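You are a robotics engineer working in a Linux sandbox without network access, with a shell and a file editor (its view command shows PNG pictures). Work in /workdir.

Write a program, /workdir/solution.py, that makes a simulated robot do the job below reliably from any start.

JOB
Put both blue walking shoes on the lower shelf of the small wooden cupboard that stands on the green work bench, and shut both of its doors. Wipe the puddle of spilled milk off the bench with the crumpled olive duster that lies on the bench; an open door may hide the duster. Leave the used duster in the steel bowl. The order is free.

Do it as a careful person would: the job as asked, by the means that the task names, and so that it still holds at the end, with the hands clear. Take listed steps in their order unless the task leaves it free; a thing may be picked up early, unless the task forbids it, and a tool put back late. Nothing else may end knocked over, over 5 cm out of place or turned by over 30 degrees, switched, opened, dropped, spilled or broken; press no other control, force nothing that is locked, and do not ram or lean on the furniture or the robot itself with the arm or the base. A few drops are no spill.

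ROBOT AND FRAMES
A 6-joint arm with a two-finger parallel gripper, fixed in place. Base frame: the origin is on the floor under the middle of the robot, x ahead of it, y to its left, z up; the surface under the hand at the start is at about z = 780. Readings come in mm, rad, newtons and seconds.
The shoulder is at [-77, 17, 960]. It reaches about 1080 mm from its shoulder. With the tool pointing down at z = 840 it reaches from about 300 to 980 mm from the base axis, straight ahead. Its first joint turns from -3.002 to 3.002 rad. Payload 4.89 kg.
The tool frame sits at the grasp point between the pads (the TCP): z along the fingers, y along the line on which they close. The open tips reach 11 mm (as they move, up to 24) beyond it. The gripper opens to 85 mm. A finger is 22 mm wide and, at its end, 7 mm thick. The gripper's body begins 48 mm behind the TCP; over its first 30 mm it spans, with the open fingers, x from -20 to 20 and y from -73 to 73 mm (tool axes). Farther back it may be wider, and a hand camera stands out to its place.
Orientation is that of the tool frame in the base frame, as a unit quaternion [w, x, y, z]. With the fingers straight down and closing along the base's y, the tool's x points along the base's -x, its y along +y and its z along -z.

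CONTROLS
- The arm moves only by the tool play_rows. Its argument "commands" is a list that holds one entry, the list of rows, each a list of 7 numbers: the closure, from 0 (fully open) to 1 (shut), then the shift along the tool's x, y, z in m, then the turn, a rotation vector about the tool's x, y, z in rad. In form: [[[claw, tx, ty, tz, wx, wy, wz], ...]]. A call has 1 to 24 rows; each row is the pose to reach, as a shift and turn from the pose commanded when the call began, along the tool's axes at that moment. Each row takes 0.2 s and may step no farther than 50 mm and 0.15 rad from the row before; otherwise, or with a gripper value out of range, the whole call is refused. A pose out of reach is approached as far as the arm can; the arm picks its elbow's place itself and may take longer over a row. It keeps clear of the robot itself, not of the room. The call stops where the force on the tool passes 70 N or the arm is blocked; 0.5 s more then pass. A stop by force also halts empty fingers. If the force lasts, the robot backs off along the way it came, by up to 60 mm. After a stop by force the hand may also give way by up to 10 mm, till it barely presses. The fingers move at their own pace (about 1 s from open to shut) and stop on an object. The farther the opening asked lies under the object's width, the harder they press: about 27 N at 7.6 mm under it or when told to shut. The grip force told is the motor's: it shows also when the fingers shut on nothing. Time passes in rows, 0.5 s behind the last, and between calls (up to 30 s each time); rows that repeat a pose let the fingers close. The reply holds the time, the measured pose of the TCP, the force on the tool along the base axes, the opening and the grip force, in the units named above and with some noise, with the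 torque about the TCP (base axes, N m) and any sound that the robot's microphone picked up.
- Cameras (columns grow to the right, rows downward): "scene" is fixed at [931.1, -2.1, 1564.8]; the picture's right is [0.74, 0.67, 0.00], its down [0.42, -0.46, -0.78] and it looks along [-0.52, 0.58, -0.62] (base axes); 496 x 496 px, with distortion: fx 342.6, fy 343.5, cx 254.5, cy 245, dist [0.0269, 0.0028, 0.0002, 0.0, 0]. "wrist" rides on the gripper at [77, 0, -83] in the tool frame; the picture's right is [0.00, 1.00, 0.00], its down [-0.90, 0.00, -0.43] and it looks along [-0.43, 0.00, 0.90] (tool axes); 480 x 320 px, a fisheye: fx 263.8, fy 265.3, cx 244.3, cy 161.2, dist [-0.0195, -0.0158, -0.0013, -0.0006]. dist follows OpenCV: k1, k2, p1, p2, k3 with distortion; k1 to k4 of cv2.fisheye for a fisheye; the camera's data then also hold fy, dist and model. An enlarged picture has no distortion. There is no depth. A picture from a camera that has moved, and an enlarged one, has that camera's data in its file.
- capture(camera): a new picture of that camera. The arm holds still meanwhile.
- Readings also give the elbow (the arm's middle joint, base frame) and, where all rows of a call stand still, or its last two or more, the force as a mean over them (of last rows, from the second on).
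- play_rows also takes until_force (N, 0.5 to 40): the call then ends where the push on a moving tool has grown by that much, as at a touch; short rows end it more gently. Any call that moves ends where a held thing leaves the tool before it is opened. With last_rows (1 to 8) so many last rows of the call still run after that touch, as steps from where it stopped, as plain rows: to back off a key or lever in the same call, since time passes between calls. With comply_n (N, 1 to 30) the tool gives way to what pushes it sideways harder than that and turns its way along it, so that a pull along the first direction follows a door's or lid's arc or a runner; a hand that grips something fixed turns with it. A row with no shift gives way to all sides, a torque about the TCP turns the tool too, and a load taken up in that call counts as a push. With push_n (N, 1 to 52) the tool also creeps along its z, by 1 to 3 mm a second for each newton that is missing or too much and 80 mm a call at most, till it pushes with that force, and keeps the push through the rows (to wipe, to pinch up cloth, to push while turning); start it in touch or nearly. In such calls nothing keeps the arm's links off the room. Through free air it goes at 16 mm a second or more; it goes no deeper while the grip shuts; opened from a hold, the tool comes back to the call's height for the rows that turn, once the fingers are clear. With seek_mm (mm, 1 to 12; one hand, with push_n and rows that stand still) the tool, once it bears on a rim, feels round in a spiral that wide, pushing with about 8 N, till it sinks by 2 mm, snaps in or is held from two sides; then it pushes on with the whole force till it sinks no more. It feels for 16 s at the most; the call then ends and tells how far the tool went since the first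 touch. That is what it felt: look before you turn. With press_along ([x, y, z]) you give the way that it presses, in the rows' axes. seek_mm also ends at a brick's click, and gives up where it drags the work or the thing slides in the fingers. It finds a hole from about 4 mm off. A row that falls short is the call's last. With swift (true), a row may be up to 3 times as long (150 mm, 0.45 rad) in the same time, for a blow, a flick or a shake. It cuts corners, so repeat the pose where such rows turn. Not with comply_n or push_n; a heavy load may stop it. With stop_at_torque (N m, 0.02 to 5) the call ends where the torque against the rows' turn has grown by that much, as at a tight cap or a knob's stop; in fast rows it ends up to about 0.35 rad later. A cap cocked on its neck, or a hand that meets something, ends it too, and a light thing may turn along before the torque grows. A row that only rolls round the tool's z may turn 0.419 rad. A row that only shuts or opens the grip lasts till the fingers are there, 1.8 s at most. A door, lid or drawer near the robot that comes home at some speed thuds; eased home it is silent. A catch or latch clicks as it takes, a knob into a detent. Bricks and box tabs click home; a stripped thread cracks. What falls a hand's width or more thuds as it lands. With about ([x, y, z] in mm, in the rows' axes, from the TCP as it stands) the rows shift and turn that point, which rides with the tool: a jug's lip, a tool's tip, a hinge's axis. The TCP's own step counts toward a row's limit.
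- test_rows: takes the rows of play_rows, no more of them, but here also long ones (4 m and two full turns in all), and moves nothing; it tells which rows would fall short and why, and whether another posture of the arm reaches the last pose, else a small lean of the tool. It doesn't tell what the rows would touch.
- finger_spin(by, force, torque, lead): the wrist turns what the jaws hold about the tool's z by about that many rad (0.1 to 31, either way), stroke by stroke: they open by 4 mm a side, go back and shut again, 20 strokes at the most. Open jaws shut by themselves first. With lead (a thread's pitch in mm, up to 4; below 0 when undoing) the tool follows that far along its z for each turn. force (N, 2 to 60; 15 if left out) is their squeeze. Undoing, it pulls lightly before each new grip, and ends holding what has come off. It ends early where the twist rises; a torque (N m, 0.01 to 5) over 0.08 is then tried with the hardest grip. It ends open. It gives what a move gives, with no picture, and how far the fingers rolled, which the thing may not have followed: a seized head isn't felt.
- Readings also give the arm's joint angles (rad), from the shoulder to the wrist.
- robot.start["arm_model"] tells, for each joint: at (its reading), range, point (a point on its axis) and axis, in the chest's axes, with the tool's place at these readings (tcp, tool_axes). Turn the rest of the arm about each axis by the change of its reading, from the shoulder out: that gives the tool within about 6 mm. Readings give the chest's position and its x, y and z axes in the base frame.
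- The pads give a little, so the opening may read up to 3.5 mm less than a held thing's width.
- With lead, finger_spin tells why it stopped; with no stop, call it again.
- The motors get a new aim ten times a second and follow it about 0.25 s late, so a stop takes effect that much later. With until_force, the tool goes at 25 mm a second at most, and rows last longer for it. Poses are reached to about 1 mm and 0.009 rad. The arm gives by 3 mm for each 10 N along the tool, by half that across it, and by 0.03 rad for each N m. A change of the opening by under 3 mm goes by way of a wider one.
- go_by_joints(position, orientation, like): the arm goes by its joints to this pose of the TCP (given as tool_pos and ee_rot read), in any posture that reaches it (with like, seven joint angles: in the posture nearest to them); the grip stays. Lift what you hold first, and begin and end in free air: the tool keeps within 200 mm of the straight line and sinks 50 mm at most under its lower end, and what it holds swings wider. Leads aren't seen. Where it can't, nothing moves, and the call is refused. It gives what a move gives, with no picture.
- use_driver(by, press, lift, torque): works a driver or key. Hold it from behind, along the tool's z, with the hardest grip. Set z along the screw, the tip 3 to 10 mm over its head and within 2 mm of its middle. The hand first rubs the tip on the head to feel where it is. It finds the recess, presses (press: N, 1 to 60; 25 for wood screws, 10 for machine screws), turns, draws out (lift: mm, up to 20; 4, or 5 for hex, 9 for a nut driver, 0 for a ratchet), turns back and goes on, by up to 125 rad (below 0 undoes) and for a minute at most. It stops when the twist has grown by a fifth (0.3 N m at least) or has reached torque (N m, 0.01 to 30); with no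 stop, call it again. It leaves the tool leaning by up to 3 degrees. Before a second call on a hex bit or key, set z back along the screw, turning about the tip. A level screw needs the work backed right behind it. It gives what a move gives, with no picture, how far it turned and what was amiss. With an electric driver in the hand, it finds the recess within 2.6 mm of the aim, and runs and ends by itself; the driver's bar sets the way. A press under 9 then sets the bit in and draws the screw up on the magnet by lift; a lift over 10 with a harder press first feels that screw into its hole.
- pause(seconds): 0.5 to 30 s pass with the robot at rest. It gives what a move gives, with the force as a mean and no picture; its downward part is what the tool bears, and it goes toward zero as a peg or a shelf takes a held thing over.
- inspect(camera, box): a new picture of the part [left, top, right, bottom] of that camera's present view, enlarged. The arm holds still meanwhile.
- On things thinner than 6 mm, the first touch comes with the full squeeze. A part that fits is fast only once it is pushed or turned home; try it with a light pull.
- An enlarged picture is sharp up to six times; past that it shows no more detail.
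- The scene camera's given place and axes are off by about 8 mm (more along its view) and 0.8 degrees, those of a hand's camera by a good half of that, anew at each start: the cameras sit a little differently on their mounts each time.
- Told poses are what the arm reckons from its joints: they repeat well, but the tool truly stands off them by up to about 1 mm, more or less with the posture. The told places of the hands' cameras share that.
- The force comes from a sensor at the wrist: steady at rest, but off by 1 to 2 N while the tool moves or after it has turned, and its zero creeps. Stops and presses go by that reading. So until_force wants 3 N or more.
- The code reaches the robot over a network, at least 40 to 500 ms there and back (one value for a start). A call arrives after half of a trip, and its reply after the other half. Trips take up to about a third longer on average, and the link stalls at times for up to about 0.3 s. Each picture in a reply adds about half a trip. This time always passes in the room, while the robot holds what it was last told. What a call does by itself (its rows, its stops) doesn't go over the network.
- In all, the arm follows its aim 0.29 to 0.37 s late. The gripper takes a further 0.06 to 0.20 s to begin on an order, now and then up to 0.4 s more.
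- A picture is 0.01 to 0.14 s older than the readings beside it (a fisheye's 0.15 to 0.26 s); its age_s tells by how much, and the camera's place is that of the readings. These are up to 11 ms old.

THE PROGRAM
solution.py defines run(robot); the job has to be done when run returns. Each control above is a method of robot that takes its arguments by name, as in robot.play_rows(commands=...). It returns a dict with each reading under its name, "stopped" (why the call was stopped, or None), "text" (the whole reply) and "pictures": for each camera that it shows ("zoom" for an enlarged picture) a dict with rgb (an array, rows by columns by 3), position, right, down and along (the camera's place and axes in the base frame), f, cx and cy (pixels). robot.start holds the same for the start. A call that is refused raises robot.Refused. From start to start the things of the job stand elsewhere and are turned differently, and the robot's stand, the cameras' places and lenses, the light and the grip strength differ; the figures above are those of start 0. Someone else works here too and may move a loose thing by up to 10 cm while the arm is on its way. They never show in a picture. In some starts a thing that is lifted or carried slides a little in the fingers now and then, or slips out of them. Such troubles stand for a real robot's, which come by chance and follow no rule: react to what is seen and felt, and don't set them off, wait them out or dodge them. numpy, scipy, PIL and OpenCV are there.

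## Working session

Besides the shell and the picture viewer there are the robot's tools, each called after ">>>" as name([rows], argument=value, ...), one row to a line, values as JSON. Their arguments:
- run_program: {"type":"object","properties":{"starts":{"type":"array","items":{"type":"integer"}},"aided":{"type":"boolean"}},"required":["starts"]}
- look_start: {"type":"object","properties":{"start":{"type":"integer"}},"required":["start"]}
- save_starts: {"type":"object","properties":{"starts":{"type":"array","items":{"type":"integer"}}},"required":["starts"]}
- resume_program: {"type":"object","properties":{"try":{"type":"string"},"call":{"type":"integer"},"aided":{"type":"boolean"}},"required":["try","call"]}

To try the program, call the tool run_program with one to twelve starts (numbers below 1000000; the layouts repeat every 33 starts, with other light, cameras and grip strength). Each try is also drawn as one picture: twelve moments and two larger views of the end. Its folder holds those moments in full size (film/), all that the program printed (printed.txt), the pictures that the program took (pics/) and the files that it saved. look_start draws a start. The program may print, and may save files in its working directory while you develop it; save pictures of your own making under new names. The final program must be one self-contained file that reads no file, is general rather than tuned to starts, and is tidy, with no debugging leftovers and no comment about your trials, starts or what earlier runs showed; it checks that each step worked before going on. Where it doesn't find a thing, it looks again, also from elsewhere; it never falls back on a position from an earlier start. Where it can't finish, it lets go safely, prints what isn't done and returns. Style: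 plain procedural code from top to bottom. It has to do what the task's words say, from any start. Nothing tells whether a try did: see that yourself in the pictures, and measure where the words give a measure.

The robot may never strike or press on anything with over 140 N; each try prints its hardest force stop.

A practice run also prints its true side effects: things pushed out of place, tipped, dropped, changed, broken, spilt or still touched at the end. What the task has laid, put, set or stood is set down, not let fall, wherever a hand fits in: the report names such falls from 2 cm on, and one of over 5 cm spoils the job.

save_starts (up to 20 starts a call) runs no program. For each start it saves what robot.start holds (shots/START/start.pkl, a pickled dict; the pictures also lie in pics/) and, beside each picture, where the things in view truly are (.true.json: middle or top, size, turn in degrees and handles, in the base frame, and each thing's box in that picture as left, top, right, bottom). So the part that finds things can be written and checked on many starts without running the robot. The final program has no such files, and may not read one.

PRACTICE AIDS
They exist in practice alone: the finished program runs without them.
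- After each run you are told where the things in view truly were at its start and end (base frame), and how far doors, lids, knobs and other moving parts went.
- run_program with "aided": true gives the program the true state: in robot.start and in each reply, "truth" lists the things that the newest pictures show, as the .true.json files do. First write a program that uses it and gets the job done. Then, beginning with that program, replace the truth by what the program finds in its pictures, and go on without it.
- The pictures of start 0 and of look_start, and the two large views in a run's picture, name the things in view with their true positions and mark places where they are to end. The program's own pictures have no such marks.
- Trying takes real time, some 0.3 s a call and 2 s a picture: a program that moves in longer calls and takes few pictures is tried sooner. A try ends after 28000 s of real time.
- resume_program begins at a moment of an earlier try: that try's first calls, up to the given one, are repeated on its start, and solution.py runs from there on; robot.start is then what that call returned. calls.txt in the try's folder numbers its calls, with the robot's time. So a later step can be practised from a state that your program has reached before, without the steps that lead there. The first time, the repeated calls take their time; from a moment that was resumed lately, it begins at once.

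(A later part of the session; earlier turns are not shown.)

```bash
cd /workdir && cat parts/p1.py parts/p2a.py
```

```text
"""Shelve both blue shoes, shut the cupboard, wipe up the milk, leave the duster in the bowl.

Lengths are in mm and angles in degrees, joint angles in rad. Once the cupboard is found,
all is reckoned in its frame: the origin on the floor midway between the hinges, x to the
right, y into the cupboard.

A hand pose is (x, y, z, heading, tilt): the fingers lean from straight down by the tilt
toward the heading, and they close level, across the heading.
A shoe is (x, y, heading): its middle, and the way that its toe points.
A solid is (x, y, heading, half length, half width, rounding, bottom, top).
"""
from collections import namedtuple
from itertools import combinations, product

import cv2
import numpy as np
from scipy import ndimage
from scipy.optimize import least_squares
from scipy.sparse.csgraph import dijkstra
from scipy.spatial import ConvexHull
from scipy.spatial.transform import Rotation
from scipy.special import expit

UP = np.array([0.0, 0.0, 1.0])
BENCH = 780.0                       # height of the bench
SHELF, SHELF_FRONT = 798.0, 11.0    # height and front edge of the lower shelf
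CUPBOARD_TOP = 1240.0
HINGE, DOOR_WIDTH, DOOR_HALF = 270.0, 268.0, 9.0
LEFT, RIGHT = -1, 1
BOWL_RADIUS, BOWL_RIM = 85.0, 846.0
SHOE_HALF = 125.0
OPEN = 85.0
HAND_CAMERA, CAMERA_LEAN = np.array([77.0, 0.0, -84.0]), 25.5
CARRY = 40.0                        # a carried shoe's sole over the bench
STOWED = 32.0                       # least y of any part of a shelved shoe

state = {}


# ---------------------------------------------------------------- geometry

def toward(heading):
    """Level unit vectors for headings."""
    angle = np.radians(heading)
    return np.stack([np.cos(angle), np.sin(angle), np.zeros_like(angle)], -1)


def turned(heading):
    """The matrix of a turn about the vertical."""
    return np.column_stack([toward(heading), toward(heading + 90.0), UP])


def wrapped(angle):
    return (angle + 180.0) % 360.0 - 180.0


def grid(*values):
    """Every combination of the values, one in each row."""
    return np.array(list(product(*values)), float)


def hand_axes(poses):
    """The tool's x, y and z axes, as columns, for hand poses."""
    ahead, tilt = toward(poses[..., 3]), np.radians(poses[..., 4:5])
    x = -ahead * np.cos(tilt) - UP * np.sin(tilt)
    z = ahead * np.sin(tilt) - UP * np.cos(tilt)
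    return np.stack([x, np.cross(z, x), z], -1)


def shifted(poses, by):
    """Hand poses moved without a turn."""
    moved = np.array(poses, float)
    moved[..., :3] += by
    return moved


def block(x0, x1, y0, y1, bottom, top):
    return [(x0 + x1) / 2, (y0 + y1) / 2, 0, (x1 - x0) / 2, (y1 - y0) / 2, 0, bottom, top]


def post(x, y, radius, bottom, top):
    return [x, y, 0, 0, 0, radius, bottom, top]


def door_point(side, angle, along, out):
    """The place so far along a door from its hinge, and so far out of its middle plane."""
    cos, sin = np.cos(np.radians(angle)), np.sin(np.radians(angle))
    return np.stack([side * (HINGE - along * cos + out * sin), -along * sin - out * cos], -1)


def door_solids(side, angle):
    """A door's leaf and its handle."""
    leaf, handle = door_point(side, angle, DOOR_WIDTH / 2, 0), door_point(side, angle, 220, 25)
    return [[*leaf, side * angle, DOOR_WIDTH / 2, DOOR_HALF, 0, BENCH + 4, CUPBOARD_TOP - 20],
            [*handle, side * angle, 8, 22, 0, 905, 1055]]


def carcass_solids():
    """The cupboard's sides, its back, its laden upper shelf and its top."""
    return [block(-280, -262, SHELF_FRONT, 390, BENCH, CUPBOARD_TOP),
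            block(262, 280, SHELF_FRONT, 390, BENCH, CUPBOARD_TOP),
            block(-280, 280, 375, 390, BENCH, CUPBOARD_TOP),
            block(-280, 280, 38, 390, 1012, CUPBOARD_TOP),
            block(-280, 280, -DOOR_HALF, 390, CUPBOARD_TOP - 18, CUPBOARD_TOP)]


def cupboard_solids():
    doors = [solid for side, angle in state["doors"].items() for solid in door_solids(side, angle)]
    return carcass_solids() + doors


def shoe_floor(shoe):
    """The height of a shoe's sole, which rises as the shoe gets onto the shelf."""
    return np.interp(shoe[1], [SHELF_FRONT - 110, SHELF_FRONT], [BENCH, SHELF])


def shoe_solids(shoe):
    """A standing shoe's rear and front."""
    floor = shoe_floor(shoe)
    rear, front = shoe[:2] - 45 * toward(shoe[2])[:2], shoe[:2] + 58 * toward(shoe[2])[:2]
    return [[*rear, shoe[2], 45, 0, 35, floor, floor + 78],
            [*front, shoe[2], 24, 0, 44, floor, floor + 64]]


def room_solids(shoes=None, doors=True):
    """What the arm has to keep off: its own stand, the furniture, the bowl and the shoes."""
    solids = [block(-1500, 1500, state["bench_front"], 450, 0, BENCH)]
    for x, y, heading, *shape in ([10, -44, 0, 145, 180, 0, 0, 797], post(60, 0, 66, 797, 1030),
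                                  post(-92, -158, 30, 797, 1500),
                                  [-50, -160, 15, 45, 125, 0, 1480, 1580]):
        solids.append([*from_base([x, y, 0])[:2], heading - state["yaw"], *shape])
    if not state["surveyed"]:
        return solids + [block(-420, 420, -350, 450, BENCH, CUPBOARD_TOP + 30)]
    solids += cupboard_solids() if doors else carcass_solids()
    solids += [block(-280, 280, SHELF_FRONT, 390, BENCH, SHELF),
               block(-1500, -280, 0, 450, BENCH, 1080), block(280, 1500, 0, 450, BENCH, 1080),
               block(-280, 280, 30, 390, CUPBOARD_TOP, CUPBOARD_TOP + 40)]
    if state["bowl"] is not None:
        solids.append(post(*state["bowl"], BOWL_RADIUS + 3, BENCH, BOWL_RIM))
    for shoe in state["shoes"] if shoes is None else shoes:
        solids += shoe_solids(shoe)
    return solids


def distance_to(points, solids):
    """How far points lie from the nearest of the solids; negative inside."""
    x, y, heading, length, width, rounding, bottom, top = np.array(solids, np.float32).T
    points = np.asarray(points, np.float32)
    dx, dy, z = points[..., 0:1] - x, points[..., 1:2] - y, points[..., 2:3]
    cos, sin = np.cos(np.radians(heading)), np.sin(np.radians(heading))

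    def beyond(a, b):
        outside = np.sqrt(np.maximum(a, 0) ** 2 + np.maximum(b, 0) ** 2)
        return outside + np.minimum(np.maximum(a, b), 0)

    flat = beyond(abs(dx * cos + dy * sin) - length, abs(dy * cos - dx * sin) - width) - rounding
    return beyond(flat, np.maximum(bottom - z, z - top)).min(-1)


def ray_lengths(origin, rays, solids):
    """How far rays go till they meet one of the (unrounded) solids; infinite if never."""
    nearest = np.full(rays.shape[:-1], np.inf, np.float32)
    for x, y, heading, length, width, _, bottom, top in solids:
        axes = turned(heading)
        start = ((origin - [x, y, (bottom + top) / 2]) @ axes).astype(np.float32)
        way = (rays @ axes + 1e-9).astype(np.float32)
        enter, leave = 0.0, np.inf
        for k, half in enumerate((length, width, (top - bottom) / 2)):
            one, two = (-half - start[..., k]) / way[..., k], (half - start[..., k]) / way[..., k]
            enter = np.maximum(enter, np.minimum(one, two))
            leave = np.minimum(leave, np.maximum(one, two))
        nearest = np.where(enter < leave, np.minimum(nearest, enter), nearest)
    return nearest


def from_base(point):
    return (np.asarray(point, float) - state["origin"]) @ turned(state["yaw"])


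# ---------------------------------------------------------------- the arm's shape and reach

def measure_arm(start):
    """The links' lengths and the joints' ranges, from the robot's model of itself."""
    model = start["arm_model"]
    point, left = np.array(model["point"]), np.array(model["axis"][1])

    def span(i, j):
        step = point[j] - point[i]
        return np.linalg.norm(step - left * (step @ left))

    return {"foot": point[0] + start["chest position"], "upper": span(1, 3), "fore": span(3, 4),
            "side": (point[5] - point[0]) @ left,
            "link": (point[6] - point[5]) @ -np.array(model["axis"][5]),
            "hand": (np.array(model["tcp"]) - point[5]) @ np.array(model["axis"][6]),
            "range": np.delete(np.array(model["range"]), 2, 0)}


def posture(poses):
    """For hand poses: the joint angles, the joints' places, and the reach to spare."""
    arm, axes = state["arm"], hand_axes(poses)
    foot, upper, fore = from_base(arm["foot"]), arm["upper"], arm["fore"]
    x, z = axes[..., 0], axes[..., 2]
    wrist = poses[:, :3] - arm["hand"] * z
    out = wrist - foot
    swing = np.degrees(np.arctan2(out[:, 1], out[:, 0])
                       - np.arcsin(np.minimum(arm["side"] / np.hypot(out[:, 0], out[:, 1]), 1)))
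    ahead, left = toward(swing), toward(swing + 90)
    bend = np.arccos((z * left).sum(1).clip(-0.9999, 0.9999))
    link = np.cross(z, left) / np.sin(bend)[:, None]
    knuckle = wrist - arm["link"] * link
    forearm_end = knuckle - arm["side"] * left
    far, high = ((forearm_end - foot) * ahead).sum(1), forearm_end[:, 2] - foot[2]
    stretch = np.hypot(far, high)
    fold = np.arccos(((stretch ** 2 - upper ** 2 - fore ** 2) / (2 * upper * fore)).clip(-1, 1))
    lift = np.arctan2(far, high) - np.arctan2(fore * np.sin(fold), upper + fore * np.cos(fold))
    pitch = lift + fold - np.arctan2(-link[:, 2], (link * ahead).sum(1))
    roll = np.arctan2(-(x * np.cross(z, link)).sum(1), -(x * link).sum(1))
    elbow = foot + upper * (np.sin(lift)[:, None] * ahead + np.cos(lift)[:, None] * UP)
    angles = np.column_stack([np.radians(wrapped(swing + state["yaw"])), lift, fold, pitch, bend,
                              roll])
    places = {"shoulder": foot + arm["side"] * left, "upper_end": elbow + arm["side"] * left,
              "elbow": elbow, "forearm_end": forearm_end, "knuckle": knuckle, "wrist": wrist}
    return angles, places, upper + fore - stretch


def hand_balls(opening):
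    """Balls (x, y, z, radius in the tool frame) that fill the hand; the fingertips come first."""
    half, tip = opening / 2, 24 - 13 * (opening / OPEN) ** 3
    balls = [[x, side * (half + 2), tip - back, 7]
             for x in (-5, 5) for side in (-1, 1) for back in (7, 20)]
    for side in (-1, 1):
        balls += [[0, side * (half + 4), tip - 42, 16], [0, side * (0.5 * half + 33), -62, 20]]
    balls += [[0, 0, -72, 26], [0, 0, -105, 41], [0, 0, -145, 41], [0, 0, -190, 42],
              [0, 0, -270, 42], [82, 0, -93, 24], [55, 0, -98, 12], [-46, 0, -85, 28]]
    return np.array(balls, float)


def clearance(poses, solids, opening=OPEN, load=None, tips=True):
    """The least room that arm, hand and load have at each pose; joint limits count as walls."""
    poses = np.atleast_2d(poses)
    angles, at, spare = posture(poses)
    balls = hand_balls(opening)[0 if tips else 8:]
    hand_count = len(balls)
    if load is not None:
        balls = np.vstack([balls, load])
    centres = poses[:, None, :3] + balls[:, :3] @ hand_axes(poses).transpose(0, 2, 1)
    links = [("wrist", "knuckle", (0, 0.5, 1, 1.35), 44), ("knuckle", "forearm_end", (0.5, 1.2), 44),
             ("forearm_end", "elbow", (0, 0.15, 0.3, 0.45, 0.6, 0.75), 46),
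             ("elbow", "upper_end", (0, 0.5, 1), 66), ("upper_end", "shoulder", (0.25, 0.5), 56)]
    on_links = [at[a] + part * (at[b] - at[a]) for a, b, parts, _ in links for part in parts]
    centres = np.concatenate([centres, np.stack(on_links, 1)], 1)
    radii = np.r_[balls[:, 3], [radius for _, _, parts, radius in links for _ in parts]]
    room = (distance_to(centres, solids) - radii).min(1)

    near_tool = slice(0, len(balls) + 4)
    for a, b, radius, part in (("shoulder", "upper_end", 62, near_tool),
                               ("elbow", "forearm_end", 46, slice(0, hand_count))):
        along, to = (at[b] - at[a])[:, None], centres[:, part] - at[a][:, None]
        share = ((to * along).sum(2) / (along * along).sum(2)).clip(0, 1)
        apart = np.linalg.norm(to - share[..., None] * along, axis=2)
        room = np.minimum(room, (apart - radii[part] - radius).min(1))
    if load is not None:
        middle = centres[:, hand_count:len(balls), 1].mean(1)
        room = np.minimum(room, middle - state["bench_front"] - 25)

    low, high = state["arm"]["range"].T.copy()
    low[2], low[4], high[4] = -1, 0.35, 2.6
    in_range = np.minimum(angles - low, high - angles).min(1)
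    return np.minimum(room, np.minimum(200 * in_range, 4 * spare))


# ---------------------------------------------------------------- routes

def apart(a, b):
    """How far two hand poses lie apart, a degree counting as 3 mm."""
    return np.linalg.norm((np.asarray(a) - b) * [1, 1, 1, 3, 3], axis=-1)


def between(a, b, step=12.0):
    """Poses on the straight way from a to b, with both ends."""
    return np.linspace(a, b, int(apart(a, b) / step) + 2)


def unwound(poses):
    """The same poses with the headings counted as the last joint has to turn for them."""
    poses = np.array(poses, float)
    angles = posture(np.atleast_2d(poses))[0]
    natural = np.degrees(angles[:, 0] - angles[:, 5]) - state["yaw"]
    natural = natural.reshape(poses.shape[:-1])
    poses[..., 3] = natural + wrapped(poses[..., 3] - natural)
    return poses


def find_route(start, goal, room_at, stops, margin):
    """The shortest chain of straight moves by way of some of the stops, or None.

    The margin shrinks near an end that has less room itself."""
    ends = unwound([start, goal])
    end_room = room_at(ends)

    def has_room(poses):
        wanted = np.minimum(margin, (end_room - 2 + 0.15 * apart(poses[:, None], ends)).min(1))
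        return room_at(poses) >= wanted

    if has_room(between(*ends)).all():
        return ends
    stops = unwound(stops)
    nodes = np.vstack([ends, stops[has_room(stops)][:160]])
    length = apart(nodes[:, None], nodes) + 15
    linked = length <= np.sort(length, 1)[:, min(18, len(nodes) - 1), None]
    linked[:2] = True
    length[~(linked | linked.T)] = 0
    checked = set()
    for _ in range(500):
        before = dijkstra(length, indices=1, return_predecessors=True)[1]
        if before[0] < 0:
            return None
        chain = [0]
        while chain[-1] != 1:
            chain.append(before[chain[-1]])
        for i, j in zip(chain, chain[1:]):
            if (i, j) not in checked and not has_room(between(nodes[i], nodes[j])).all():
                length[i, j] = length[j, i] = 0
                break
            checked.add((i, j))
        else:
            return nodes[chain]
    return None


def free_route(start, goal, solids, opening, load=None):
    """A route through the air, well over whatever lies on the bench."""
    ends, random = unwound([start, goal]), state["random"]
    stops = [shifted(end, rise * UP - back * toward(90.0)) for end in ends
             for rise, back in product((0, 50, 120, 220, 400), (0, 80, 200)) if rise or back]
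    low, high = ends.min(0) - [250, 250, 0, 35, 20], ends.max(0) + [250, 150, 0, 35, 15]
    low[2], high[2] = BENCH + 150, CUPBOARD_TOP + 150
    stops = np.vstack([stops, random.uniform(low, high, (500, 5))])
    for margin in (22, 10):
        route = find_route(start, goal, lambda poses: clearance(poses, solids, opening, load),
                           stops, margin)
        if route is not None:
            return route
    return None


# ---------------------------------------------------------------- moving

def keep(reading):
    state["reading"] = reading
    return reading


def tool_now():
    """The tool's place and axes as last read."""
    w, x, y, z = state["reading"]["ee_rot"]
    axes = Rotation.from_quat([x, y, z, w]).as_matrix()
    return from_base(state["reading"]["tool_pos"]), turned(state["yaw"]).T @ axes


def hand_now():
    place, axes = tool_now()
    heading = np.degrees(np.arctan2(-axes[0, 1], axes[1, 1]))
    tilt = np.degrees(np.arctan2(axes[:, 2] @ toward(heading), -axes[2, 2]))
    return unwound([*place, heading, tilt])


def width_now():
    return state["reading"]["width"]


def play(poses, **options):
    """Run through poses, one for each row. Tells whether all rows ran to their end."""
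    closure = 1 - state["opening"] / OPEN
    for first in range(0, len(poses), 24):
        part = np.array(poses[first:first + 24])
        place, axes = tool_now()
        shifts = (part[:, :3] - place) @ axes / 1000
        turns = Rotation.from_matrix(axes.T @ hand_axes(part)).as_rotvec()
        rows = np.column_stack([np.full(len(part), closure), shifts, turns])
        if keep(state["robot"].play_rows(commands=[rows.tolist()], **options))["stopped"]:
            return False
    return True


def follow(route, step=42.0, **options):
    """Move from here through the poses of a route. Tells whether the hand got to its end."""
    poses, last = [], hand_now()
    for pose in np.atleast_2d(route).astype(float):
        pose[3] = unwound(pose)[3]
        if apart(last, pose) > 4:
            poses += [*between(last, pose, min(step, 22.0) if apart(last, pose) < 60 else step)[1:]]
            poses += [pose]
        else:
            poses += [] if poses else [pose]
        last = pose
    return play(fine_turns(poses), **options) and apart(hand_now(), last) < 12


def fine_turns(poses):
    """The same way, with more rows wherever one row would turn the tool too far."""
    rows, last = [], hand_now()
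    for pose in poses:
        count = int(np.hypot(*(pose - last)[3:]) / 7.5) + 1
        rows += [*np.linspace(last, pose, count + 1)[1:]]
        last = pose
    return rows


def set_opening(opening):
    state["opening"] = opening
    play([hand_now()])


def travel(goal, load=None):
    """Go to a pose by a clear route. Tells whether the hand got there."""
    for _ in range(2):
        route = free_route(hand_now(), goal, room_solids(), width_now(), load)
        if route is None:
            return False
        if follow(route[1:]):
            return True
    return False


# ---------------------------------------------------------------- pictures

def disc(across):
    return cv2.getStructuringElement(cv2.MORPH_ELLIPSE, (int(across) | 1,) * 2)


def pixel_rays(picture):
    """The unit ray of each pixel, in the camera's axes."""
    rows, columns = np.indices(picture["rgb"].shape[:2])
    x, y = (columns - picture["cx"]) / picture["f"], (rows - picture["cy"]) / picture["fy"]
    angles, fisheye = np.linspace(0, 1.3, 300), picture["model"] == "fisheye"
    plain = angles if fisheye else np.tan(angles)
    terms = [1, *picture["dist"][:4 if fisheye else 2]]
    radii = np.maximum.accumulate(plain * np.polyval(terms[::-1], plain ** 2))
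    radius = np.hypot(x, y) + 1e-9
    angle = np.interp(radius, radii, angles)
    return np.dstack([x / radius * np.sin(angle), y / radius * np.sin(angle), np.cos(angle)])


def view_of(reading, camera):
    """A picture with its rays, and with masks that sort its pixels by colour.

    Colours are told from the bench's green, which takes out the camera's cast."""
    picture = reading["pictures"][camera]
    logs = np.log(cv2.GaussianBlur(picture["rgb"].astype(np.float32), (0, 0), 0.9) + 8)
    light = logs[..., 1]
    red, blue = logs[..., 0] - light, logs[..., 2] - light
    if camera not in state["green"]:
        greenish = (red < 0.02) & (red + blue < -0.17) & (light < 5)
        state["green"][camera] = [np.median(part[greenish]) for part in (red, blue, light)] \
            if greenish.mean() > 0.03 else [-0.09, -0.19, 4.4]
    red, blue = red - state["green"][camera][0], blue - state["green"][camera][1]
    green = (red < 0.075) & (red + blue < 0.13) & (blue - red < 0.2) & (blue > -0.25)
    light = light - (np.median(light[green]) if green.mean() > 0.05 else state["green"][camera][2])
    free = np.ones(light.shape, bool)
    if camera == "wrist":
        gap = 0.85 * width_now() - 10 if width_now() > 60 else 0
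        free[178:, abs(np.arange(light.shape[1]) - picture["cx"]) > gap] = False
    pale = (light > 0.45) & (blue > 0.03) & (blue - red < 0.2) & (red < 0.2)
    standing_out = cv2.morphologyEx(light, cv2.MORPH_TOPHAT, disc(25)) > 0.22
    return {"picture": picture, "camera": camera, "rays": pixel_rays(picture), "free": free,
            "light": light, "green": green, "blue": blue - red > 0.32, "dark": light < -0.55,
            "wood": (red > 0.19) & (blue < 0.14) & (light < 0.6),
            "pale": pale, "smear": pale | standing_out & (light > 0.2) & (red < 0.15),
            "olive": (red > 0.07) & (red < 0.26) & (blue < 0.06) & (blue > -0.2) & (light < 0.8),
            "tan": (red > 0.3) & (light > 0.2)}


def camera_of(view, mount=None):
    """A view's camera: its place and its axes, corrected for how the hand camera truly sits."""
    picture = view["picture"]
    axes = turned(state["yaw"]).T @ np.column_stack([picture[k] for k in ("right", "down", "along")])
    place = from_base(picture["position"])
    if view["camera"] == "wrist":
        mount = state["mount"] if mount is None else mount
        place, axes = place + axes @ mount[:3], axes @ Rotation.from_rotvec(mount[3:]).as_matrix()
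    return place, axes


def rays_of(view, chosen):
    """The camera's place and the rays of the chosen pixels."""
    place, axes = camera_of(view)
    return place, view["rays"][chosen] @ axes.T


def thinned(mask, step):
    """A mask cut down to every so many rows and columns."""
    kept = np.zeros_like(mask)
    kept[::step, ::step] = mask[::step, ::step]
    return kept


def calibrate(views):
    """Find how the hand camera sits on its mount, from features that several views share."""
    sift, features, pairs = cv2.SIFT_create(contrastThreshold=0.01), [], []
    for view in views:
        grey = cv2.cvtColor(view["picture"]["rgb"], cv2.COLOR_RGB2GRAY)
        points, marks = sift.detectAndCompute(grey, view["free"].astype(np.uint8))
        if len(points) > 10:
            at = np.array([point.pt[::-1] for point in points]).T
            rays = [ndimage.map_coordinates(view["rays"][..., k], at, order=1) for k in range(3)]
            features.append((view, np.column_stack(rays), marks))
    for (one, rays1, marks1), (two, rays2, marks2) in combinations(features, 2):
        matches = [(a.queryIdx, a.trainIdx) for a, b in cv2.BFMatcher().knnMatch(marks1, marks2, k=2)
                   if a.distance < 0.8 * b.distance]
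        if matches and np.linalg.norm(camera_of(one)[0] - camera_of(two)[0]) > 30:
            first, second = np.array(matches).T
            pairs.append((one, rays1[first], two, rays2[second]))
    if not pairs:
        return
    likely = np.array([3, 3, 3, 0.005, 0.005, 0.005])

    def misses(mount):
        """By how many pixels the two rays of each feature miss each other."""
        parts = []
        for one, rays1, two, rays2 in pairs:
            (place1, axes1), (place2, axes2) = camera_of(one, mount), camera_of(two, mount)
            a, b, line = rays1 @ axes1.T, rays2 @ axes2.T, place2 - place1
            spread = np.linalg.norm(np.hstack([np.cross(a, line), np.cross(b, line)]), axis=1)
            parts.append(one["picture"]["f"] * (np.cross(a, b) @ line) / spread)
        return np.concatenate(parts)

    for limit in (6, 2.5, 1.2):
        good = abs(misses(state["mount"])) < limit
        state["mount"] = likely * least_squares(lambda x: np.r_[2 * misses(x * likely)[good], x],
                                                state["mount"] / likely, loss="soft_l1").x


def outside(place, rays, corners):
    """By what angle rays pass outside the outline of a convex body; negative inside."""
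    planes = ConvexHull(np.vstack([corners - place, np.zeros(3)])).equations
    return (rays @ planes[abs(planes[:, 3]) < 1e-6, :3].T).max(1, initial=-1)


def fit_outline(samples, outline, guess, scale, blurs):
    """Move a model till its outline parts the rays that show the thing from those that don't.

    A sample is (camera's place, rays, whether each shows the thing). Gives the model's
    figures, and the share of its own and the thing's rays on which the two agree."""
    guess, scale = np.array(guess, float), np.array(scale, float)
    shown = np.concatenate([sample[2] for sample in samples])

    def beyond(change):
        return np.concatenate([outline(guess + change * scale, *sample[:2]) for sample in samples])

    change = np.zeros(len(guess))
    for blur in blurs:
        change = least_squares(lambda x: np.r_[expit(-beyond(x) / blur) - shown, 0.3 * x], change,
                               ftol=1e-3, max_nfev=20).x
    inside = beyond(change) < 0
    return guess + change * scale, (inside & shown).sum() / max((inside | shown).sum(), 1)


# ---------------------------------------------------------------- finding the cupboard

def corners_of(solid):
    x, y, heading, length, width, _, bottom, top = solid
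    return grid((-length, length), (-width, width), (bottom, top)) @ turned(heading).T + [x, y, 0]


def cupboard_outline(figures, place, rays):
    """The outline of the cupboard's wood, for its shift, its turn and its doors' angles."""
    x, y, turn, left, right = figures
    place, rays = (place - [x, y, 0]) @ turned(turn), rays @ turned(turn)
    parts = [block(-280, 280, SHELF_FRONT, 390, BENCH, CUPBOARD_TOP), carcass_solids()[-1],
             door_solids(LEFT, left)[0], door_solids(RIGHT, right)[0]]
    wood = np.min([outside(place, rays, corners_of(part)) for part in parts], 0)
    if place[2] < CUPBOARD_TOP + 5:
        return wood
    return np.maximum(wood, -outside(place, rays, corners_of(parts[1])[1::2]))


def wood_sample(view, step):
    """The camera's place, rays to wood or to what is plainly not wood, and which they are."""
    chosen = thinned(view["free"] & (view["wood"] | view["green"] | view["pale"]), step)
    return (*rays_of(view, chosen), view["wood"][chosen])


def fit_cupboard(views, blurs, loose=1.0):
    """Refine the frame and the doors' angles. Tells how well the cupboard fits the views."""
    guess, samples = [0, 0, 0, state["doors"][LEFT], state["doors"][RIGHT]], []
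    for view in views:
        place, rays, wood = wood_sample(view, 3 if min(blurs) < 0.005 else 5)
        beyond = cupboard_outline(guess, place, rays)
        near = (abs(beyond) < 5 * max(blurs)) | ((beyond < 0) & (np.arange(len(rays)) % 8 == 0))
        samples.append((place, rays[near], wood[near]))
    (x, y, turn, left, right), fit = fit_outline(samples, cupboard_outline, guess,
                                                 [20 * loose, 20 * loose, 2 * loose, 10, 10], blurs)
    state.update(origin=state["origin"] + turned(state["yaw"]) @ [x, y, 0], yaw=state["yaw"] + turn,
                 doors={LEFT: left, RIGHT: right})
    return fit


def measure_doors(views):
    """Note for each door the angle at which the cupboard's outline fits the views best."""
    samples, angles = [wood_sample(view, 4) for view in views], np.arange(0.0, 116.0)
    for side, before in state["doors"].items():
        misses = 0.5 * abs(angles - before)
        for place, rays, wood in samples:
            rest = cupboard_outline([0, 0, 0, *({**state["doors"], side: 0}[k] for k in (LEFT, RIGHT))],
                                    place, rays)
            rays, wood = rays[rest > 0], wood[rest > 0]
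            misses += [((outside(place, rays, corners_of(door_solids(side, angle)[0])) < 0) != wood).sum()
                       for angle in angles]
        state["doors"][side] = angles[misses.argmin()]


def search_cupboard(views):
    """Try every stand in front of an open cupboard, and take the frame that explains the views."""
    state.update(origin=np.zeros(3), yaw=0.0, doors={LEFT: 90.0, RIGHT: 90.0})
    stands = grid(np.arange(-900, 901, 60), np.arange(-1200, -599, 60), [0]).astype(np.float32)
    yaws = np.arange(-180, 180, 7.5)
    body = [block(-280, 280, 0, 390, BENCH, CUPBOARD_TOP), door_solids(LEFT, 90)[0],
            door_solids(RIGHT, 90)[0]]
    score = np.zeros((len(yaws), len(stands)))
    for view in views:
        chosen = thinned(view["free"], 16)
        wood, green, pale = (view[name][chosen] * 1.0 for name in ("wood", "green", "pale"))
        place, rays = rays_of(view, chosen)
        for k, yaw in enumerate(yaws):
            places = (stands + place @ turned(yaw))[:, None].astype(np.float32)
            ways = (rays @ turned(yaw)).astype(np.float32)
            length = ray_lengths(places, ways, body)
            hit = np.isfinite(length)
            on_top = hit & (place[2] + np.where(hit, length, 0) * ways[:, 2] > CUPBOARD_TOP - 1)
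            y = places[..., 1] + ways[:, 1] * (BENCH - place[2]) / np.minimum(ways[:, 2], -1e-3)
            on_bench = ~hit & (y > -400) & (y < 300)
            score[k] += ((hit & ~on_top) @ (wood - green - 0.4 * pale)
                         + (on_top | on_bench) @ (0.5 * green - 0.5 * wood - 0.3 * pale))
    k, n = np.unravel_index(score.argmax(), score.shape)
    state.update(yaw=yaws[k], origin=-turned(yaws[k]) @ stands[n])
    fit_cupboard(views, (0.04, 0.02), 3)
    return fit_cupboard(views, (0.015, 0.006))
```

```bash
cd /workdir && cat parts/p2b.py parts/p3.py
```

```text
# ---------------------------------------------------------------- finding things on the bench

CELL = 5.0
CELLS = np.dstack(np.meshgrid(np.arange(-900, 700, CELL), np.arange(-750, 400, CELL))) + CELL / 2

# The corners, on one side of its middle line, of a shoe's rear, its front and its opening.
SHOE_PARTS = [np.vstack([side, np.multiply(side, [1, -1, 1])]) for side in (
    [(-128, 0, 2), (-122, 21, 4), (-99, 35, 10), (-55, 30, 6), (12, 30, 7), (-125, 11, 39),
     (-109, 28, 40), (-42, 35, 45), (-120, 9, 81), (-98, 26, 72), (-45, 30, 66), (13, 22, 73)],
    [(-12, 37, 13), (41, 45, 6), (78, 46, 8), (111, 36, 9), (128, 17, 15), (36, 44, 34),
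     (98, 31, 32), (119, 8, 34), (35, 31, 55), (10, 9, 74), (60, 10, 58), (97, 13, 49)],
    [(-113, 5, 78), (-98, 15, 74), (-72, 21, 66), (-35, 19, 68), (-13, 10, 72), (-7, 3, 75)])]


def top_view(views, masks, height):
    """Masks laid on a level plane: the share of each cell that they cover, and the cells seen."""
    sums = np.zeros((2, *CELLS.shape[:2]))
    for view, mask in zip(views, masks):
        place, rays = rays_of(view, view["free"])
        length = (height - place[2]) / np.minimum(rays[:, 2], -1e-3)
        good = (rays[:, 2] < -0.4) & (length > 0) & (ray_lengths(place, rays, cupboard_solids()) > length)
        column, row = ((place[:2] + length[:, None] * rays[:, :2] - CELLS[0, 0]) / CELL).round().T
        good &= (row >= 0) & (row < CELLS.shape[0]) & (column >= 0) & (column < CELLS.shape[1])
        cells = row[good].astype(int), column[good].astype(int)
        np.add.at(sums[0], cells, mask[view["free"]][good])
        np.add.at(sums[1], cells, 1)
    covered, seen = ndimage.gaussian_filter(sums, (0, 0.7, 0.7))
    return covered / np.maximum(seen, 0.03), seen > 0.03


def cells_near(solids, reach):
    """The cells that lie within reach of solids that stand on the bench."""
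    if not solids:
        return np.zeros(CELLS.shape[:2], bool)
    return distance_to(np.dstack([CELLS, np.full(CELLS.shape[:2], SHELF + 10)]), solids) < reach


def bare_bench():
    """The cells of the bench in front of the cupboard that no shoe or door stands on."""
    taken = cupboard_solids() + [solid for shoe in state["shoes"] for solid in shoe_solids(shoe)]
    return (CELLS[..., 1] > state["bench_front"] + 8) & (CELLS[..., 1] < 0) & ~cells_near(taken, 18)


def patches(mask, narrowest):
    """The connected patches of a top view that are at least so wide, the largest first."""
    opened = cv2.morphologyEx(mask.astype(np.uint8), cv2.MORPH_OPEN, disc(narrowest / CELL))
    labels, count = ndimage.label(opened)
    return sorted((labels == k + 1 for k in range(count)), key=np.sum, reverse=True)


def area_of(patch):
    return patch.sum() * CELL ** 2


def find_bench_front(views):
    green, seen = top_view(views, [view["green"] for view in views], BENCH)
    middle = abs(CELLS[0, :, 0]) < 450
    rows = green[:, middle].sum(1) > 0.25 * np.maximum(seen[:, middle].sum(1), 20)
    ys = CELLS[:, 0, 1]
    return ys[~rows & (ys < -DOOR_WIDTH)].max(initial=ys[0]) + CELL / 2


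def find_litter(views):
    """Solids round the other things on the bench: low ones for the bright, tall for the dark."""
    solids, bare = [], bare_bench()
    for top, masks in ((45, [view["pale"] | view["tan"] for view in views]),
                       (80, [~(view["pale"] | view["wood"] | view["green"] | view["blue"] | view["olive"])
                             for view in views])):
        for patch in patches((top_view(views, masks, BENCH + top / 3)[0] > 0.5) & bare, 20):
            (x, y), (length, width), heading = cv2.minAreaRect(CELLS[patch].astype(np.float32))
            rounding = min(length, width) / 3
            solids.append([x, y, heading, length / 2 - rounding, width / 2 - rounding, rounding + CELL,
                           BENCH, BENCH + top])
    return solids


def find_bowl(views, empty=True):
    """The middle of the round thing of the bowl's size, which shines if it is empty; or None."""
    other, seen = top_view(views, [~view["green"] for view in views], BOWL_RIM)
    pale = top_view(views, [view["pale"] for view in views], BOWL_RIM)[0]
    radius = np.hypot(*np.mgrid[-24:25, -24:25]) * CELL
    inner, rim, ring = (zone / zone.sum() for zone in (
        radius < 60, abs(radius - BOWL_RADIUS + 12) < 10, abs(radius - BOWL_RADIUS - 16) < 12))
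    score = cv2.filter2D(other, -1, rim) + cv2.filter2D(seen - other, -1, ring)
    if empty:
        score += np.minimum(cv2.filter2D(pale, -1, inner), 0.5) - 0.2
    score[~bare_bench()] = 0
    return CELLS.reshape(-1, 2)[score.argmax()] if score.max() > 1.55 else None


def from_rim(points):
    """How far points lie outside the bowl's rim, as seen from above."""
    if state["bowl"] is None:
        return np.full(points.shape[:-1], np.inf)
    return np.linalg.norm(points - state["bowl"], axis=-1) - BOWL_RADIUS


def patches_on_bench(views, masks, height, least, most):
    """The patches of such an area that have the green bench round them, the largest first."""
    green, seen = top_view(views, [view["green"] for view in views], height)
    found, loose = [], bare_bench() & (from_rim(CELLS) > 8)
    for patch in patches((top_view(views, masks, height)[0] > 0.55) & loose, 30):
        around = ndimage.binary_dilation(patch, disc(9)) & ~ndimage.binary_dilation(patch, disc(5))
        if least < area_of(patch) < most and green[around].sum() > 0.6 * seen[around].sum():
            found.append(patch)
    return found


def find_puddle(views):
    """The cells of a pale patch that is evenly bright, as a lamp's glint is not; or None."""
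    light = top_view(views, [view["light"] for view in views], BENCH)[0]
    masks = [view["pale"] & ~view["green"] for view in views]
    for patch in patches_on_bench(views, masks, BENCH, 1500, 16000):
        low, high = np.percentile(light[ndimage.binary_erosion(patch, disc(3))], (30, 80))
        if high - low < 0.08:
            return CELLS[patch]
    return None


def find_duster(views):
    """The cells of the largest olive patch, or None."""
    masks = [view["olive"] & ~view["wood"] for view in views]
    found = patches_on_bench(views, masks, BENCH + 25, 5000, 60000)
    return CELLS[found[0]] if found else None


def shoe_outline(shoe, place, rays):
    axes = turned(shoe[2])
    place, rays = (place - [*shoe[:2], shoe_floor(shoe)]) @ axes, rays @ axes
    rear, front, opening = (outside(place, rays, part) for part in SHOE_PARTS)
    return np.maximum(np.minimum(rear, front), -opening)


def shoe_sample(view):
    """The camera's place, the rays that tell a shoe's blue from the rest, and which are blue.

    Also gives how far each ray gets. Soles, laces and the cupboard's shadow are left out."""
    over = max(camera_of(view)[0][2] - BENCH - 40, 100)
    plain = view["blue"] | view["green"] | view["wood"] | view["olive"] | view["dark"]
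    trim = (cv2.dilate(view["blue"].astype(np.uint8), disc(11000 / over)) > 0) & ~plain
    chosen = thinned(view["free"] & ~trim, 2 if over > 300 else 3)
    place, rays = rays_of(view, chosen)
    depth = place[1] + rays[:, 1] * (SHELF + 45 - place[2]) / np.minimum(rays[:, 2], -1e-3)
    lit = (depth < 210) | ~view["dark"][chosen]
    length = ray_lengths(place, rays, cupboard_solids()).clip(0, 5000)
    return place, rays[lit], view["blue"][chosen][lit], length[lit]


def fit_shoe(samples, guess, others, blurs):
    """Fit a shoe to what the other shoes leave of the samples. Gives its place and how well it fits."""
    nearby = []
    for place, rays, blue, length in samples:
        far = np.linalg.norm(place - [*guess[:2], BENCH + 40])
        hidden = (length < far - 60) | (length < far + 200) & (place[2] + length * rays[:, 2] > 885)
        near = (shoe_outline(guess, place, rays) < 0.02 + 3 * max(blurs)) & ~hidden
        for other in others:
            near[near] = shoe_outline(other, place, rays[near]) > 0.008
        every = np.flatnonzero(near)[::near.sum() // (2500 if min(blurs) < 0.01 else 500) + 1]
        nearby.append((place, rays[every], blue[every]))
    if sum(sample[2].sum() for sample in nearby) < 25:
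        return np.array(guess, float), 0.0
    return fit_outline(nearby, shoe_outline, guess, [15, 15, 8], blurs)


def stands_apart(shoe, others):
    return all(np.linalg.norm((shoe - other)[:2]) > 50 for other in others)


def find_shoes(views):
    """The blue shoes that the views show well and whole, and those that they only hint at."""
    def best(fits):
        return max(fits, key=lambda fitted: fitted[1])

    samples = [shoe_sample(view) for view in views]
    blue, seen = top_view(views, [view["blue"] for view in views], BENCH + 55)
    blue[(CELLS[..., 1] < state["bench_front"] - 60) | (abs(CELLS[..., 0]) > 600)] = 0
    around, shoes = np.dstack([*np.mgrid[-28:29, -28:29][::-1] * CELL, np.full((57, 57), SHELF + 20)]), []
    while len(shoes) < 2 and area_of(blue) > 1500:
        guesses = []
        for heading in np.arange(0, 180, 22.5):
            gap = distance_to(around, shoe_solids(np.array([0, 0, heading])))
            score = cv2.filter2D(blue, -1, (gap < 0) - 0.3 * (gap < 20))
            guesses += [np.r_[CELLS.reshape(-1, 2)[score.argmax()], heading + flip] for flip in (0, 180)]
        rough = best(fit_shoe(samples, guess, shoes, (0.025, 0.012)) for guess in guesses)[0]
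        shoe = fit_shoe(samples, rough, shoes, (0.012, 0.005))[0]
        if not stands_apart(shoe, shoes):
            break
        shoes.append(shoe)
        blue[cells_near(shoe_solids(shoe), 15)] = 0
    sure, hinted = [], []
    for k, shoe in enumerate(shoes):
        shoes[k], fit = fit_shoe(samples, shoe, shoes[:k] + shoes[k + 1:], (0.008, 0.004))
        covered = cells_near(shoe_solids(shoes[k]), 0)
        whole = (seen | (CELLS[..., 1] > 150))[covered].sum() > 0.9 * covered.sum()
        (sure if fit > 0.8 and whole else hinted).append(shoes[k])
    return sure, hinted


# ---------------------------------------------------------------- planning for the shoes

# A grip: its place along the shoe, to its left and over its sole, the fingers' lean toward the
# toe, whether the camera is on the toe's side, and the opening that the hand comes with.
Grip = namedtuple("Grip", "along aside height lean flipped opening")
SHELVING_GRIPS = [Grip(-38, 0, 36 + lean / 3.5, lean, 0, OPEN) for lean in (28, 20, 12)]
BODY_GRIPS = [Grip(along, 0, 36 + abs(lean) / 3.5, lean, flipped, OPEN)
              for along, lean in ((-35, 0), (-35, -20), (-38, 20), (-60, 0), (-60, -20), (-85, 0))
              for flipped in (0, 1)]
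WALL_GRIPS = [Grip(-52, aside, 58, lean, flipped, 30.0)
              for lean in (0, -15, 15) for aside in (-26, 26) for flipped in (0, 1)]
FAR_GRIPS = [Grip(-52, 0, 51, 38, 0, OPEN), Grip(-35, 0, 51, -33, 0, OPEN)]
PUSHES = [Grip(-SHOE_HALF - 22 * np.sin(np.radians(lean)), 0, 50, lean, 0, 30.0) for lean in (45, 58, 33)]


def grip_offset(heading, grip):
    return (grip.along * toward(heading) + grip.aside * toward(heading + 90))[..., :2]


def grip_poses(shoes, grip, floor=BENCH):
    """The hand poses that hold shoes by a grip, their soles at the height of the floor."""
    shoes = np.asarray(shoes, float)
    poses = np.zeros(shoes.shape[:-1] + (5,))
    poses[..., :2] = shoes[..., :2] + grip_offset(shoes[..., 2], grip)
    poses[..., 2:] = [floor + grip.height, 180 * grip.flipped, -grip.lean if grip.flipped else grip.lean]
    poses[..., 3] += shoes[..., 2]
    return poses


def held_shoe(poses, grip):
    """Where the shoe is that a hand holds by this grip."""
    heading = poses[..., 3] - 180 * grip.flipped
    return np.concatenate([poses[..., :2] - grip_offset(heading, grip), heading[..., None]], -1)


def shoe_balls(grip):
    """Balls in the tool frame that fill a shoe held by this grip; held by a wall, it may skew."""
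    along, radius = np.array([-90, -55, -20, 15, 45, 70, 92]), [35, 35, 35, 39, 44, 43, 35]
    pose, skew = grip_poses([0, 0, 0], grip, 0), -0.2 * np.sign(grip.aside)
    centres = np.vstack([np.column_stack([along, slope * (along - grip.along), np.full(7, 39)])
                         for slope in {0, skew}])
    return np.column_stack([(centres - pose[:3]) @ hand_axes(pose), np.resize(radius, len(centres))])


def shoe_front(shoes):
    """The least y of any part of each shoe."""
    rise = np.sin(np.radians(shoes[..., 2]))
    return shoes[..., 1] + np.minimum(-91 * rise - 34, 82 * rise - 43)


def shoe_back(shoes):
    """The greatest y of any part of each shoe."""
    rise = np.sin(np.radians(shoes[..., 2]))
    return shoes[..., 1] + np.maximum(-91 * rise + 34, 82 * rise + 43)


def way_in(poses, solids, opening=OPEN):
    """For each grip pose: the best place to come to it from, and the least room on that way."""
    poses = np.atleast_2d(poses)
    back = -hand_axes(poses)[..., 2]
    places = np.array([shifted(poses, way) for way in (
        back * 110, back * 55 + UP * 55, UP * 100, back * [130, 130, 0] + UP * 60)])
    rooms = np.array([np.min([clearance(poses + part * (place - poses), solids, opening)
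                              for part in (0, 0.35, 0.7, 1)], 0) for place in places])
    best, each = rooms.clip(max=15).argmax(0), np.arange(len(poses))
    return places[best, each], rooms[best, each].clip(max=15)


def pushed_home(shoes):
    """Where shoes stand once they are pushed along their length far enough into the cupboard."""
    rise = np.maximum(np.sin(np.radians(shoes[..., 2:3])), 0.3)
    way = np.maximum(STOWED + 18 - shoe_front(shoes)[..., None], 0) / rise
    return shoes + way * toward(shoes[..., 2])


def push_way(shoes, push):
    """The hand poses at the start, middle and end of pushing shoes home by their heels.

    The way rises, since fingers that hold a heel down make the sole jam."""
    floor = np.interp(shoes[..., 1], [0, 40], [SHELF - 12, SHELF])
    start = grip_poses(shoes - 35 * toward(shoes[..., 2]), push, 0)
    start[..., 2] += floor
    return np.linspace(start, grip_poses(pushed_home(shoes), push, SHELF + 14), 3)


def room_to_push(shoes, solids):
    """For each of the pushes and each of the shoes, the least room that the arm has."""
    return np.array([np.min([clearance(poses, solids, push.opening) for poses in push_way(shoes, push)], 0)
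                     for push in PUSHES])


def room_beside(shoes, solids):
    """The least room round each of the shoes, standing on the shelf."""
    raised = [solid for solid in solids if solid[7] > SHELF]
    spine = np.array([-90, 0, 45, 85])[:, None] * toward(shoes[:, 2])[:, None] + [0, 0, SHELF + 39]
    return (distance_to(shoes[:, None] * [1, 1, 0] + spine, raised) - [35, 36, 44, 40]).min(1)


def shelf_places(others):
    """For each shelving grip: where it can set a shoe down, the best place first, and the costs."""
    heels = grid(np.arange(-190, 191, 15), np.arange(-24, -145, -12), (90, 83, 76, 97, 104))
    shoes, solids = heels + SHOE_HALF * toward(heels[:, 2]), room_solids(others)
    raised = [solid for solid in solids if solid[7] > SHELF]
    home = pushed_home(shoes)
    beside = room_beside(home, solids)
    wanted = np.clip(from_base(state["arm"]["foot"])[0] / 2 - 60, -200, 80)
    first = all(other[1] < SHELF_FRONT for other in others)
    costs = (abs(heels[:, 0] - wanted) * (1.0 if first else 0.15) + 2 * abs(heels[:, 2] - 90)
             + 0.6 * np.linalg.norm(home - shoes, axis=1) - np.minimum(beside, 35))
    usable = (beside >= 12) & (room_to_push(shoes, solids).max(0) >= 8)
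    shoes, costs, places = shoes[usable], costs[usable], {}
    for grip in SHELVING_GRIPS:
        poses, load = grip_poses(shoes, grip, SHELF), shoe_balls(grip)
        room = np.min([clearance(poses, solids), clearance(poses, raised, load=load),
                       clearance(shifted(poses, UP * (BENCH + CARRY - SHELF)), raised, load=load),
                       clearance(shifted(poses, -60 * toward(shoes[:, 2]) + 45 * UP), solids)], 0)
        cost = np.where(room >= 10, costs - 2 * np.minimum(room, 22), np.inf)
        order = np.argsort(cost)[:np.isfinite(cost).sum()]
        places[grip] = shoes[order], cost[order]
    return places


def carry_route(shoe, place, grip, solids, height):
    """A level route for a held shoe, or None."""
    random, load, level = state["random"], shoe_balls(grip), BENCH + height
    ends = unwound(grip_poses([shoe, place], grip, level))
    headings = held_shoe(ends, grip)[:, 2]
    low, high = [-300, state["bench_front"], headings.min() - 25], [330, 0, headings.max() + 25]
    near = [end + random.normal(0, [45, 45, 14], (45, 3)) for end in (shoe, place)]
    backed = [place - far * toward(place[2]) for far in (60, 120, 180, 240, 300)]
    stops = grip_poses(np.vstack([backed, *near, random.uniform(low, high, (600, 3))]), grip, level)
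    return find_route(*ends, lambda poses: clearance(poses, solids, grip.opening - 19, load), stops, 14)


def route_length(route):
    return apart(route[1:], route[:-1]).sum()


def has_failed(shoe, grip):
    """Whether this grip has twice failed on the shoe where it stands."""
    return sum(tried == grip and np.linalg.norm((place - shoe)[:2]) < 20
               for place, tried in state["failed"]) >= 2


def plan_shelving(shoe, others, places, litter, height):
    """The best way to take a shoe straight to the shelf: (cost, grip, route), or None."""
    solids, plans = room_solids(others) + litter, []
    for rank, grip in enumerate(SHELVING_GRIPS):
        spots, costs = places[grip]
        room = way_in(grip_poses(shoe, grip, shoe_floor(shoe)), solids)[1][0]
        if len(spots) and room >= 8 and not has_failed(shoe, grip):
            plans.append((costs[0] - 2 * room + 5 * rank, grip, spots[0]))
    for cost, grip, place in sorted(plans, key=lambda plan: plan[0]):
        route = carry_route(shoe, place, grip, solids, height)
        if route is not None:
            return cost + 0.1 * route_length(route), grip, route
    return None


def staging_spots(places, solids):
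    """Places on the bench from which a shoe can be shelved, and the cost of shelving it."""
    raised = [solid for solid in solids if solid[7] > BENCH]
    spots = grid(np.arange(-180, 221, 40), np.arange(state["bench_front"] + 110, -150, 40),
                 (90, 60, 120, 30, 150, 0))
    cost = np.full(len(spots), np.inf)
    for grip, (on_shelf, costs) in places.items():
        if len(on_shelf):
            poses = grip_poses(spots, grip)
            room = np.minimum(way_in(poses, solids)[1],
                              clearance(poses, raised, load=shoe_balls(grip)) - 8)
            far = np.linalg.norm((spots - on_shelf[0]) * [1, 0.5, 2], axis=1)
            cost = np.minimum(cost, np.where(room >= 13, costs[0] + 0.3 * far, np.inf))
    return spots[np.isfinite(cost)], cost[np.isfinite(cost)]


def plan_setting(shoe, spots, costs, solids, height, suits=lambda spot: True):
    """The best way to move a shoe to one of the spots on the bench: (cost, grip, route), or None."""
    plans = []
    for rank, grip in enumerate(BODY_GRIPS + WALL_GRIPS + FAR_GRIPS):
        pick = unwound(grip_poses(shoe, grip, shoe_floor(shoe)))
        room = way_in(pick, solids, grip.opening)[1][0]
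        if room >= 3 and len(spots) and not has_failed(shoe, grip):
            poses = unwound(grip_poses(spots, grip))
            total = costs + 0.15 * apart(poses, pick) - 6 * room + 3 * rank
            total[way_in(poses, solids, grip.opening)[1] < 12] = np.inf
            plans += [(total[k] + 15 * n, grip, spots[k])
                      for n, k in enumerate(np.argsort(total)[:12:3]) if np.isfinite(total[k])]
    for cost, grip, spot in sorted(plans, key=lambda plan: plan[0])[:8]:
        route = carry_route(shoe, spot, grip, solids, height)
        if route is not None and suits(spot):
            return cost + 0.1 * route_length(route), grip, route
    return None


def plan_turning(shoe, others, places, litter, height):
    """A way to set a shoe down on the bench so that it can be shelved from there, or None."""
    solids = room_solids(others) + litter
    return plan_setting(shoe, *staging_spots(places, solids), solids, height,
                        lambda spot: plan_shelving(spot, others, places, litter, CARRY))


def plan_freeing(shoe, others, places, litter, height):
    """A way to set a cramped shoe down in the open, for another grip from there, or None."""
    solids = room_solids(others) + litter
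    spots = grid(np.arange(-120, 121, 40), np.arange(state["bench_front"] + 130, -190, 40),
                 shoe[2] + np.arange(-90, 91, 30))
    room = room_beside(spots, solids)
    good = (room > 30) & (np.linalg.norm((spots - shoe) * [1, 1, 2], axis=1) > 80)
    good &= any(len(costs) for _, costs in places.values())
    cost = abs(wrapped(spots[:, 2] - 90)) - np.minimum(room, 120)
    return plan_setting(shoe, spots[good], cost[good], solids, height)


def others_of(shoe):
    return [other for other in state["shoes"] if other is not shoe]


def plan_move(shoes):
    """Which of the shoes to move next and how: (shoe, grip, route), or None."""
    places = [shelf_places(others_of(shoe)) for shoe in shoes]
    for litter, height in ((state["litter"], CARRY), ([], 55), ([], 100)):
        for planner in (plan_shelving, plan_turning, plan_freeing):
            plans = [(planner(shoe, others_of(shoe), on_shelf, litter, height), shoe)
                     for shoe, on_shelf in zip(shoes, places)]
            plans = [(plan[0], shoe, *plan[1:]) for plan, shoe in plans if plan]
            if plans:
                return min(plans, key=lambda plan: plan[0])[1:]
    return None
```

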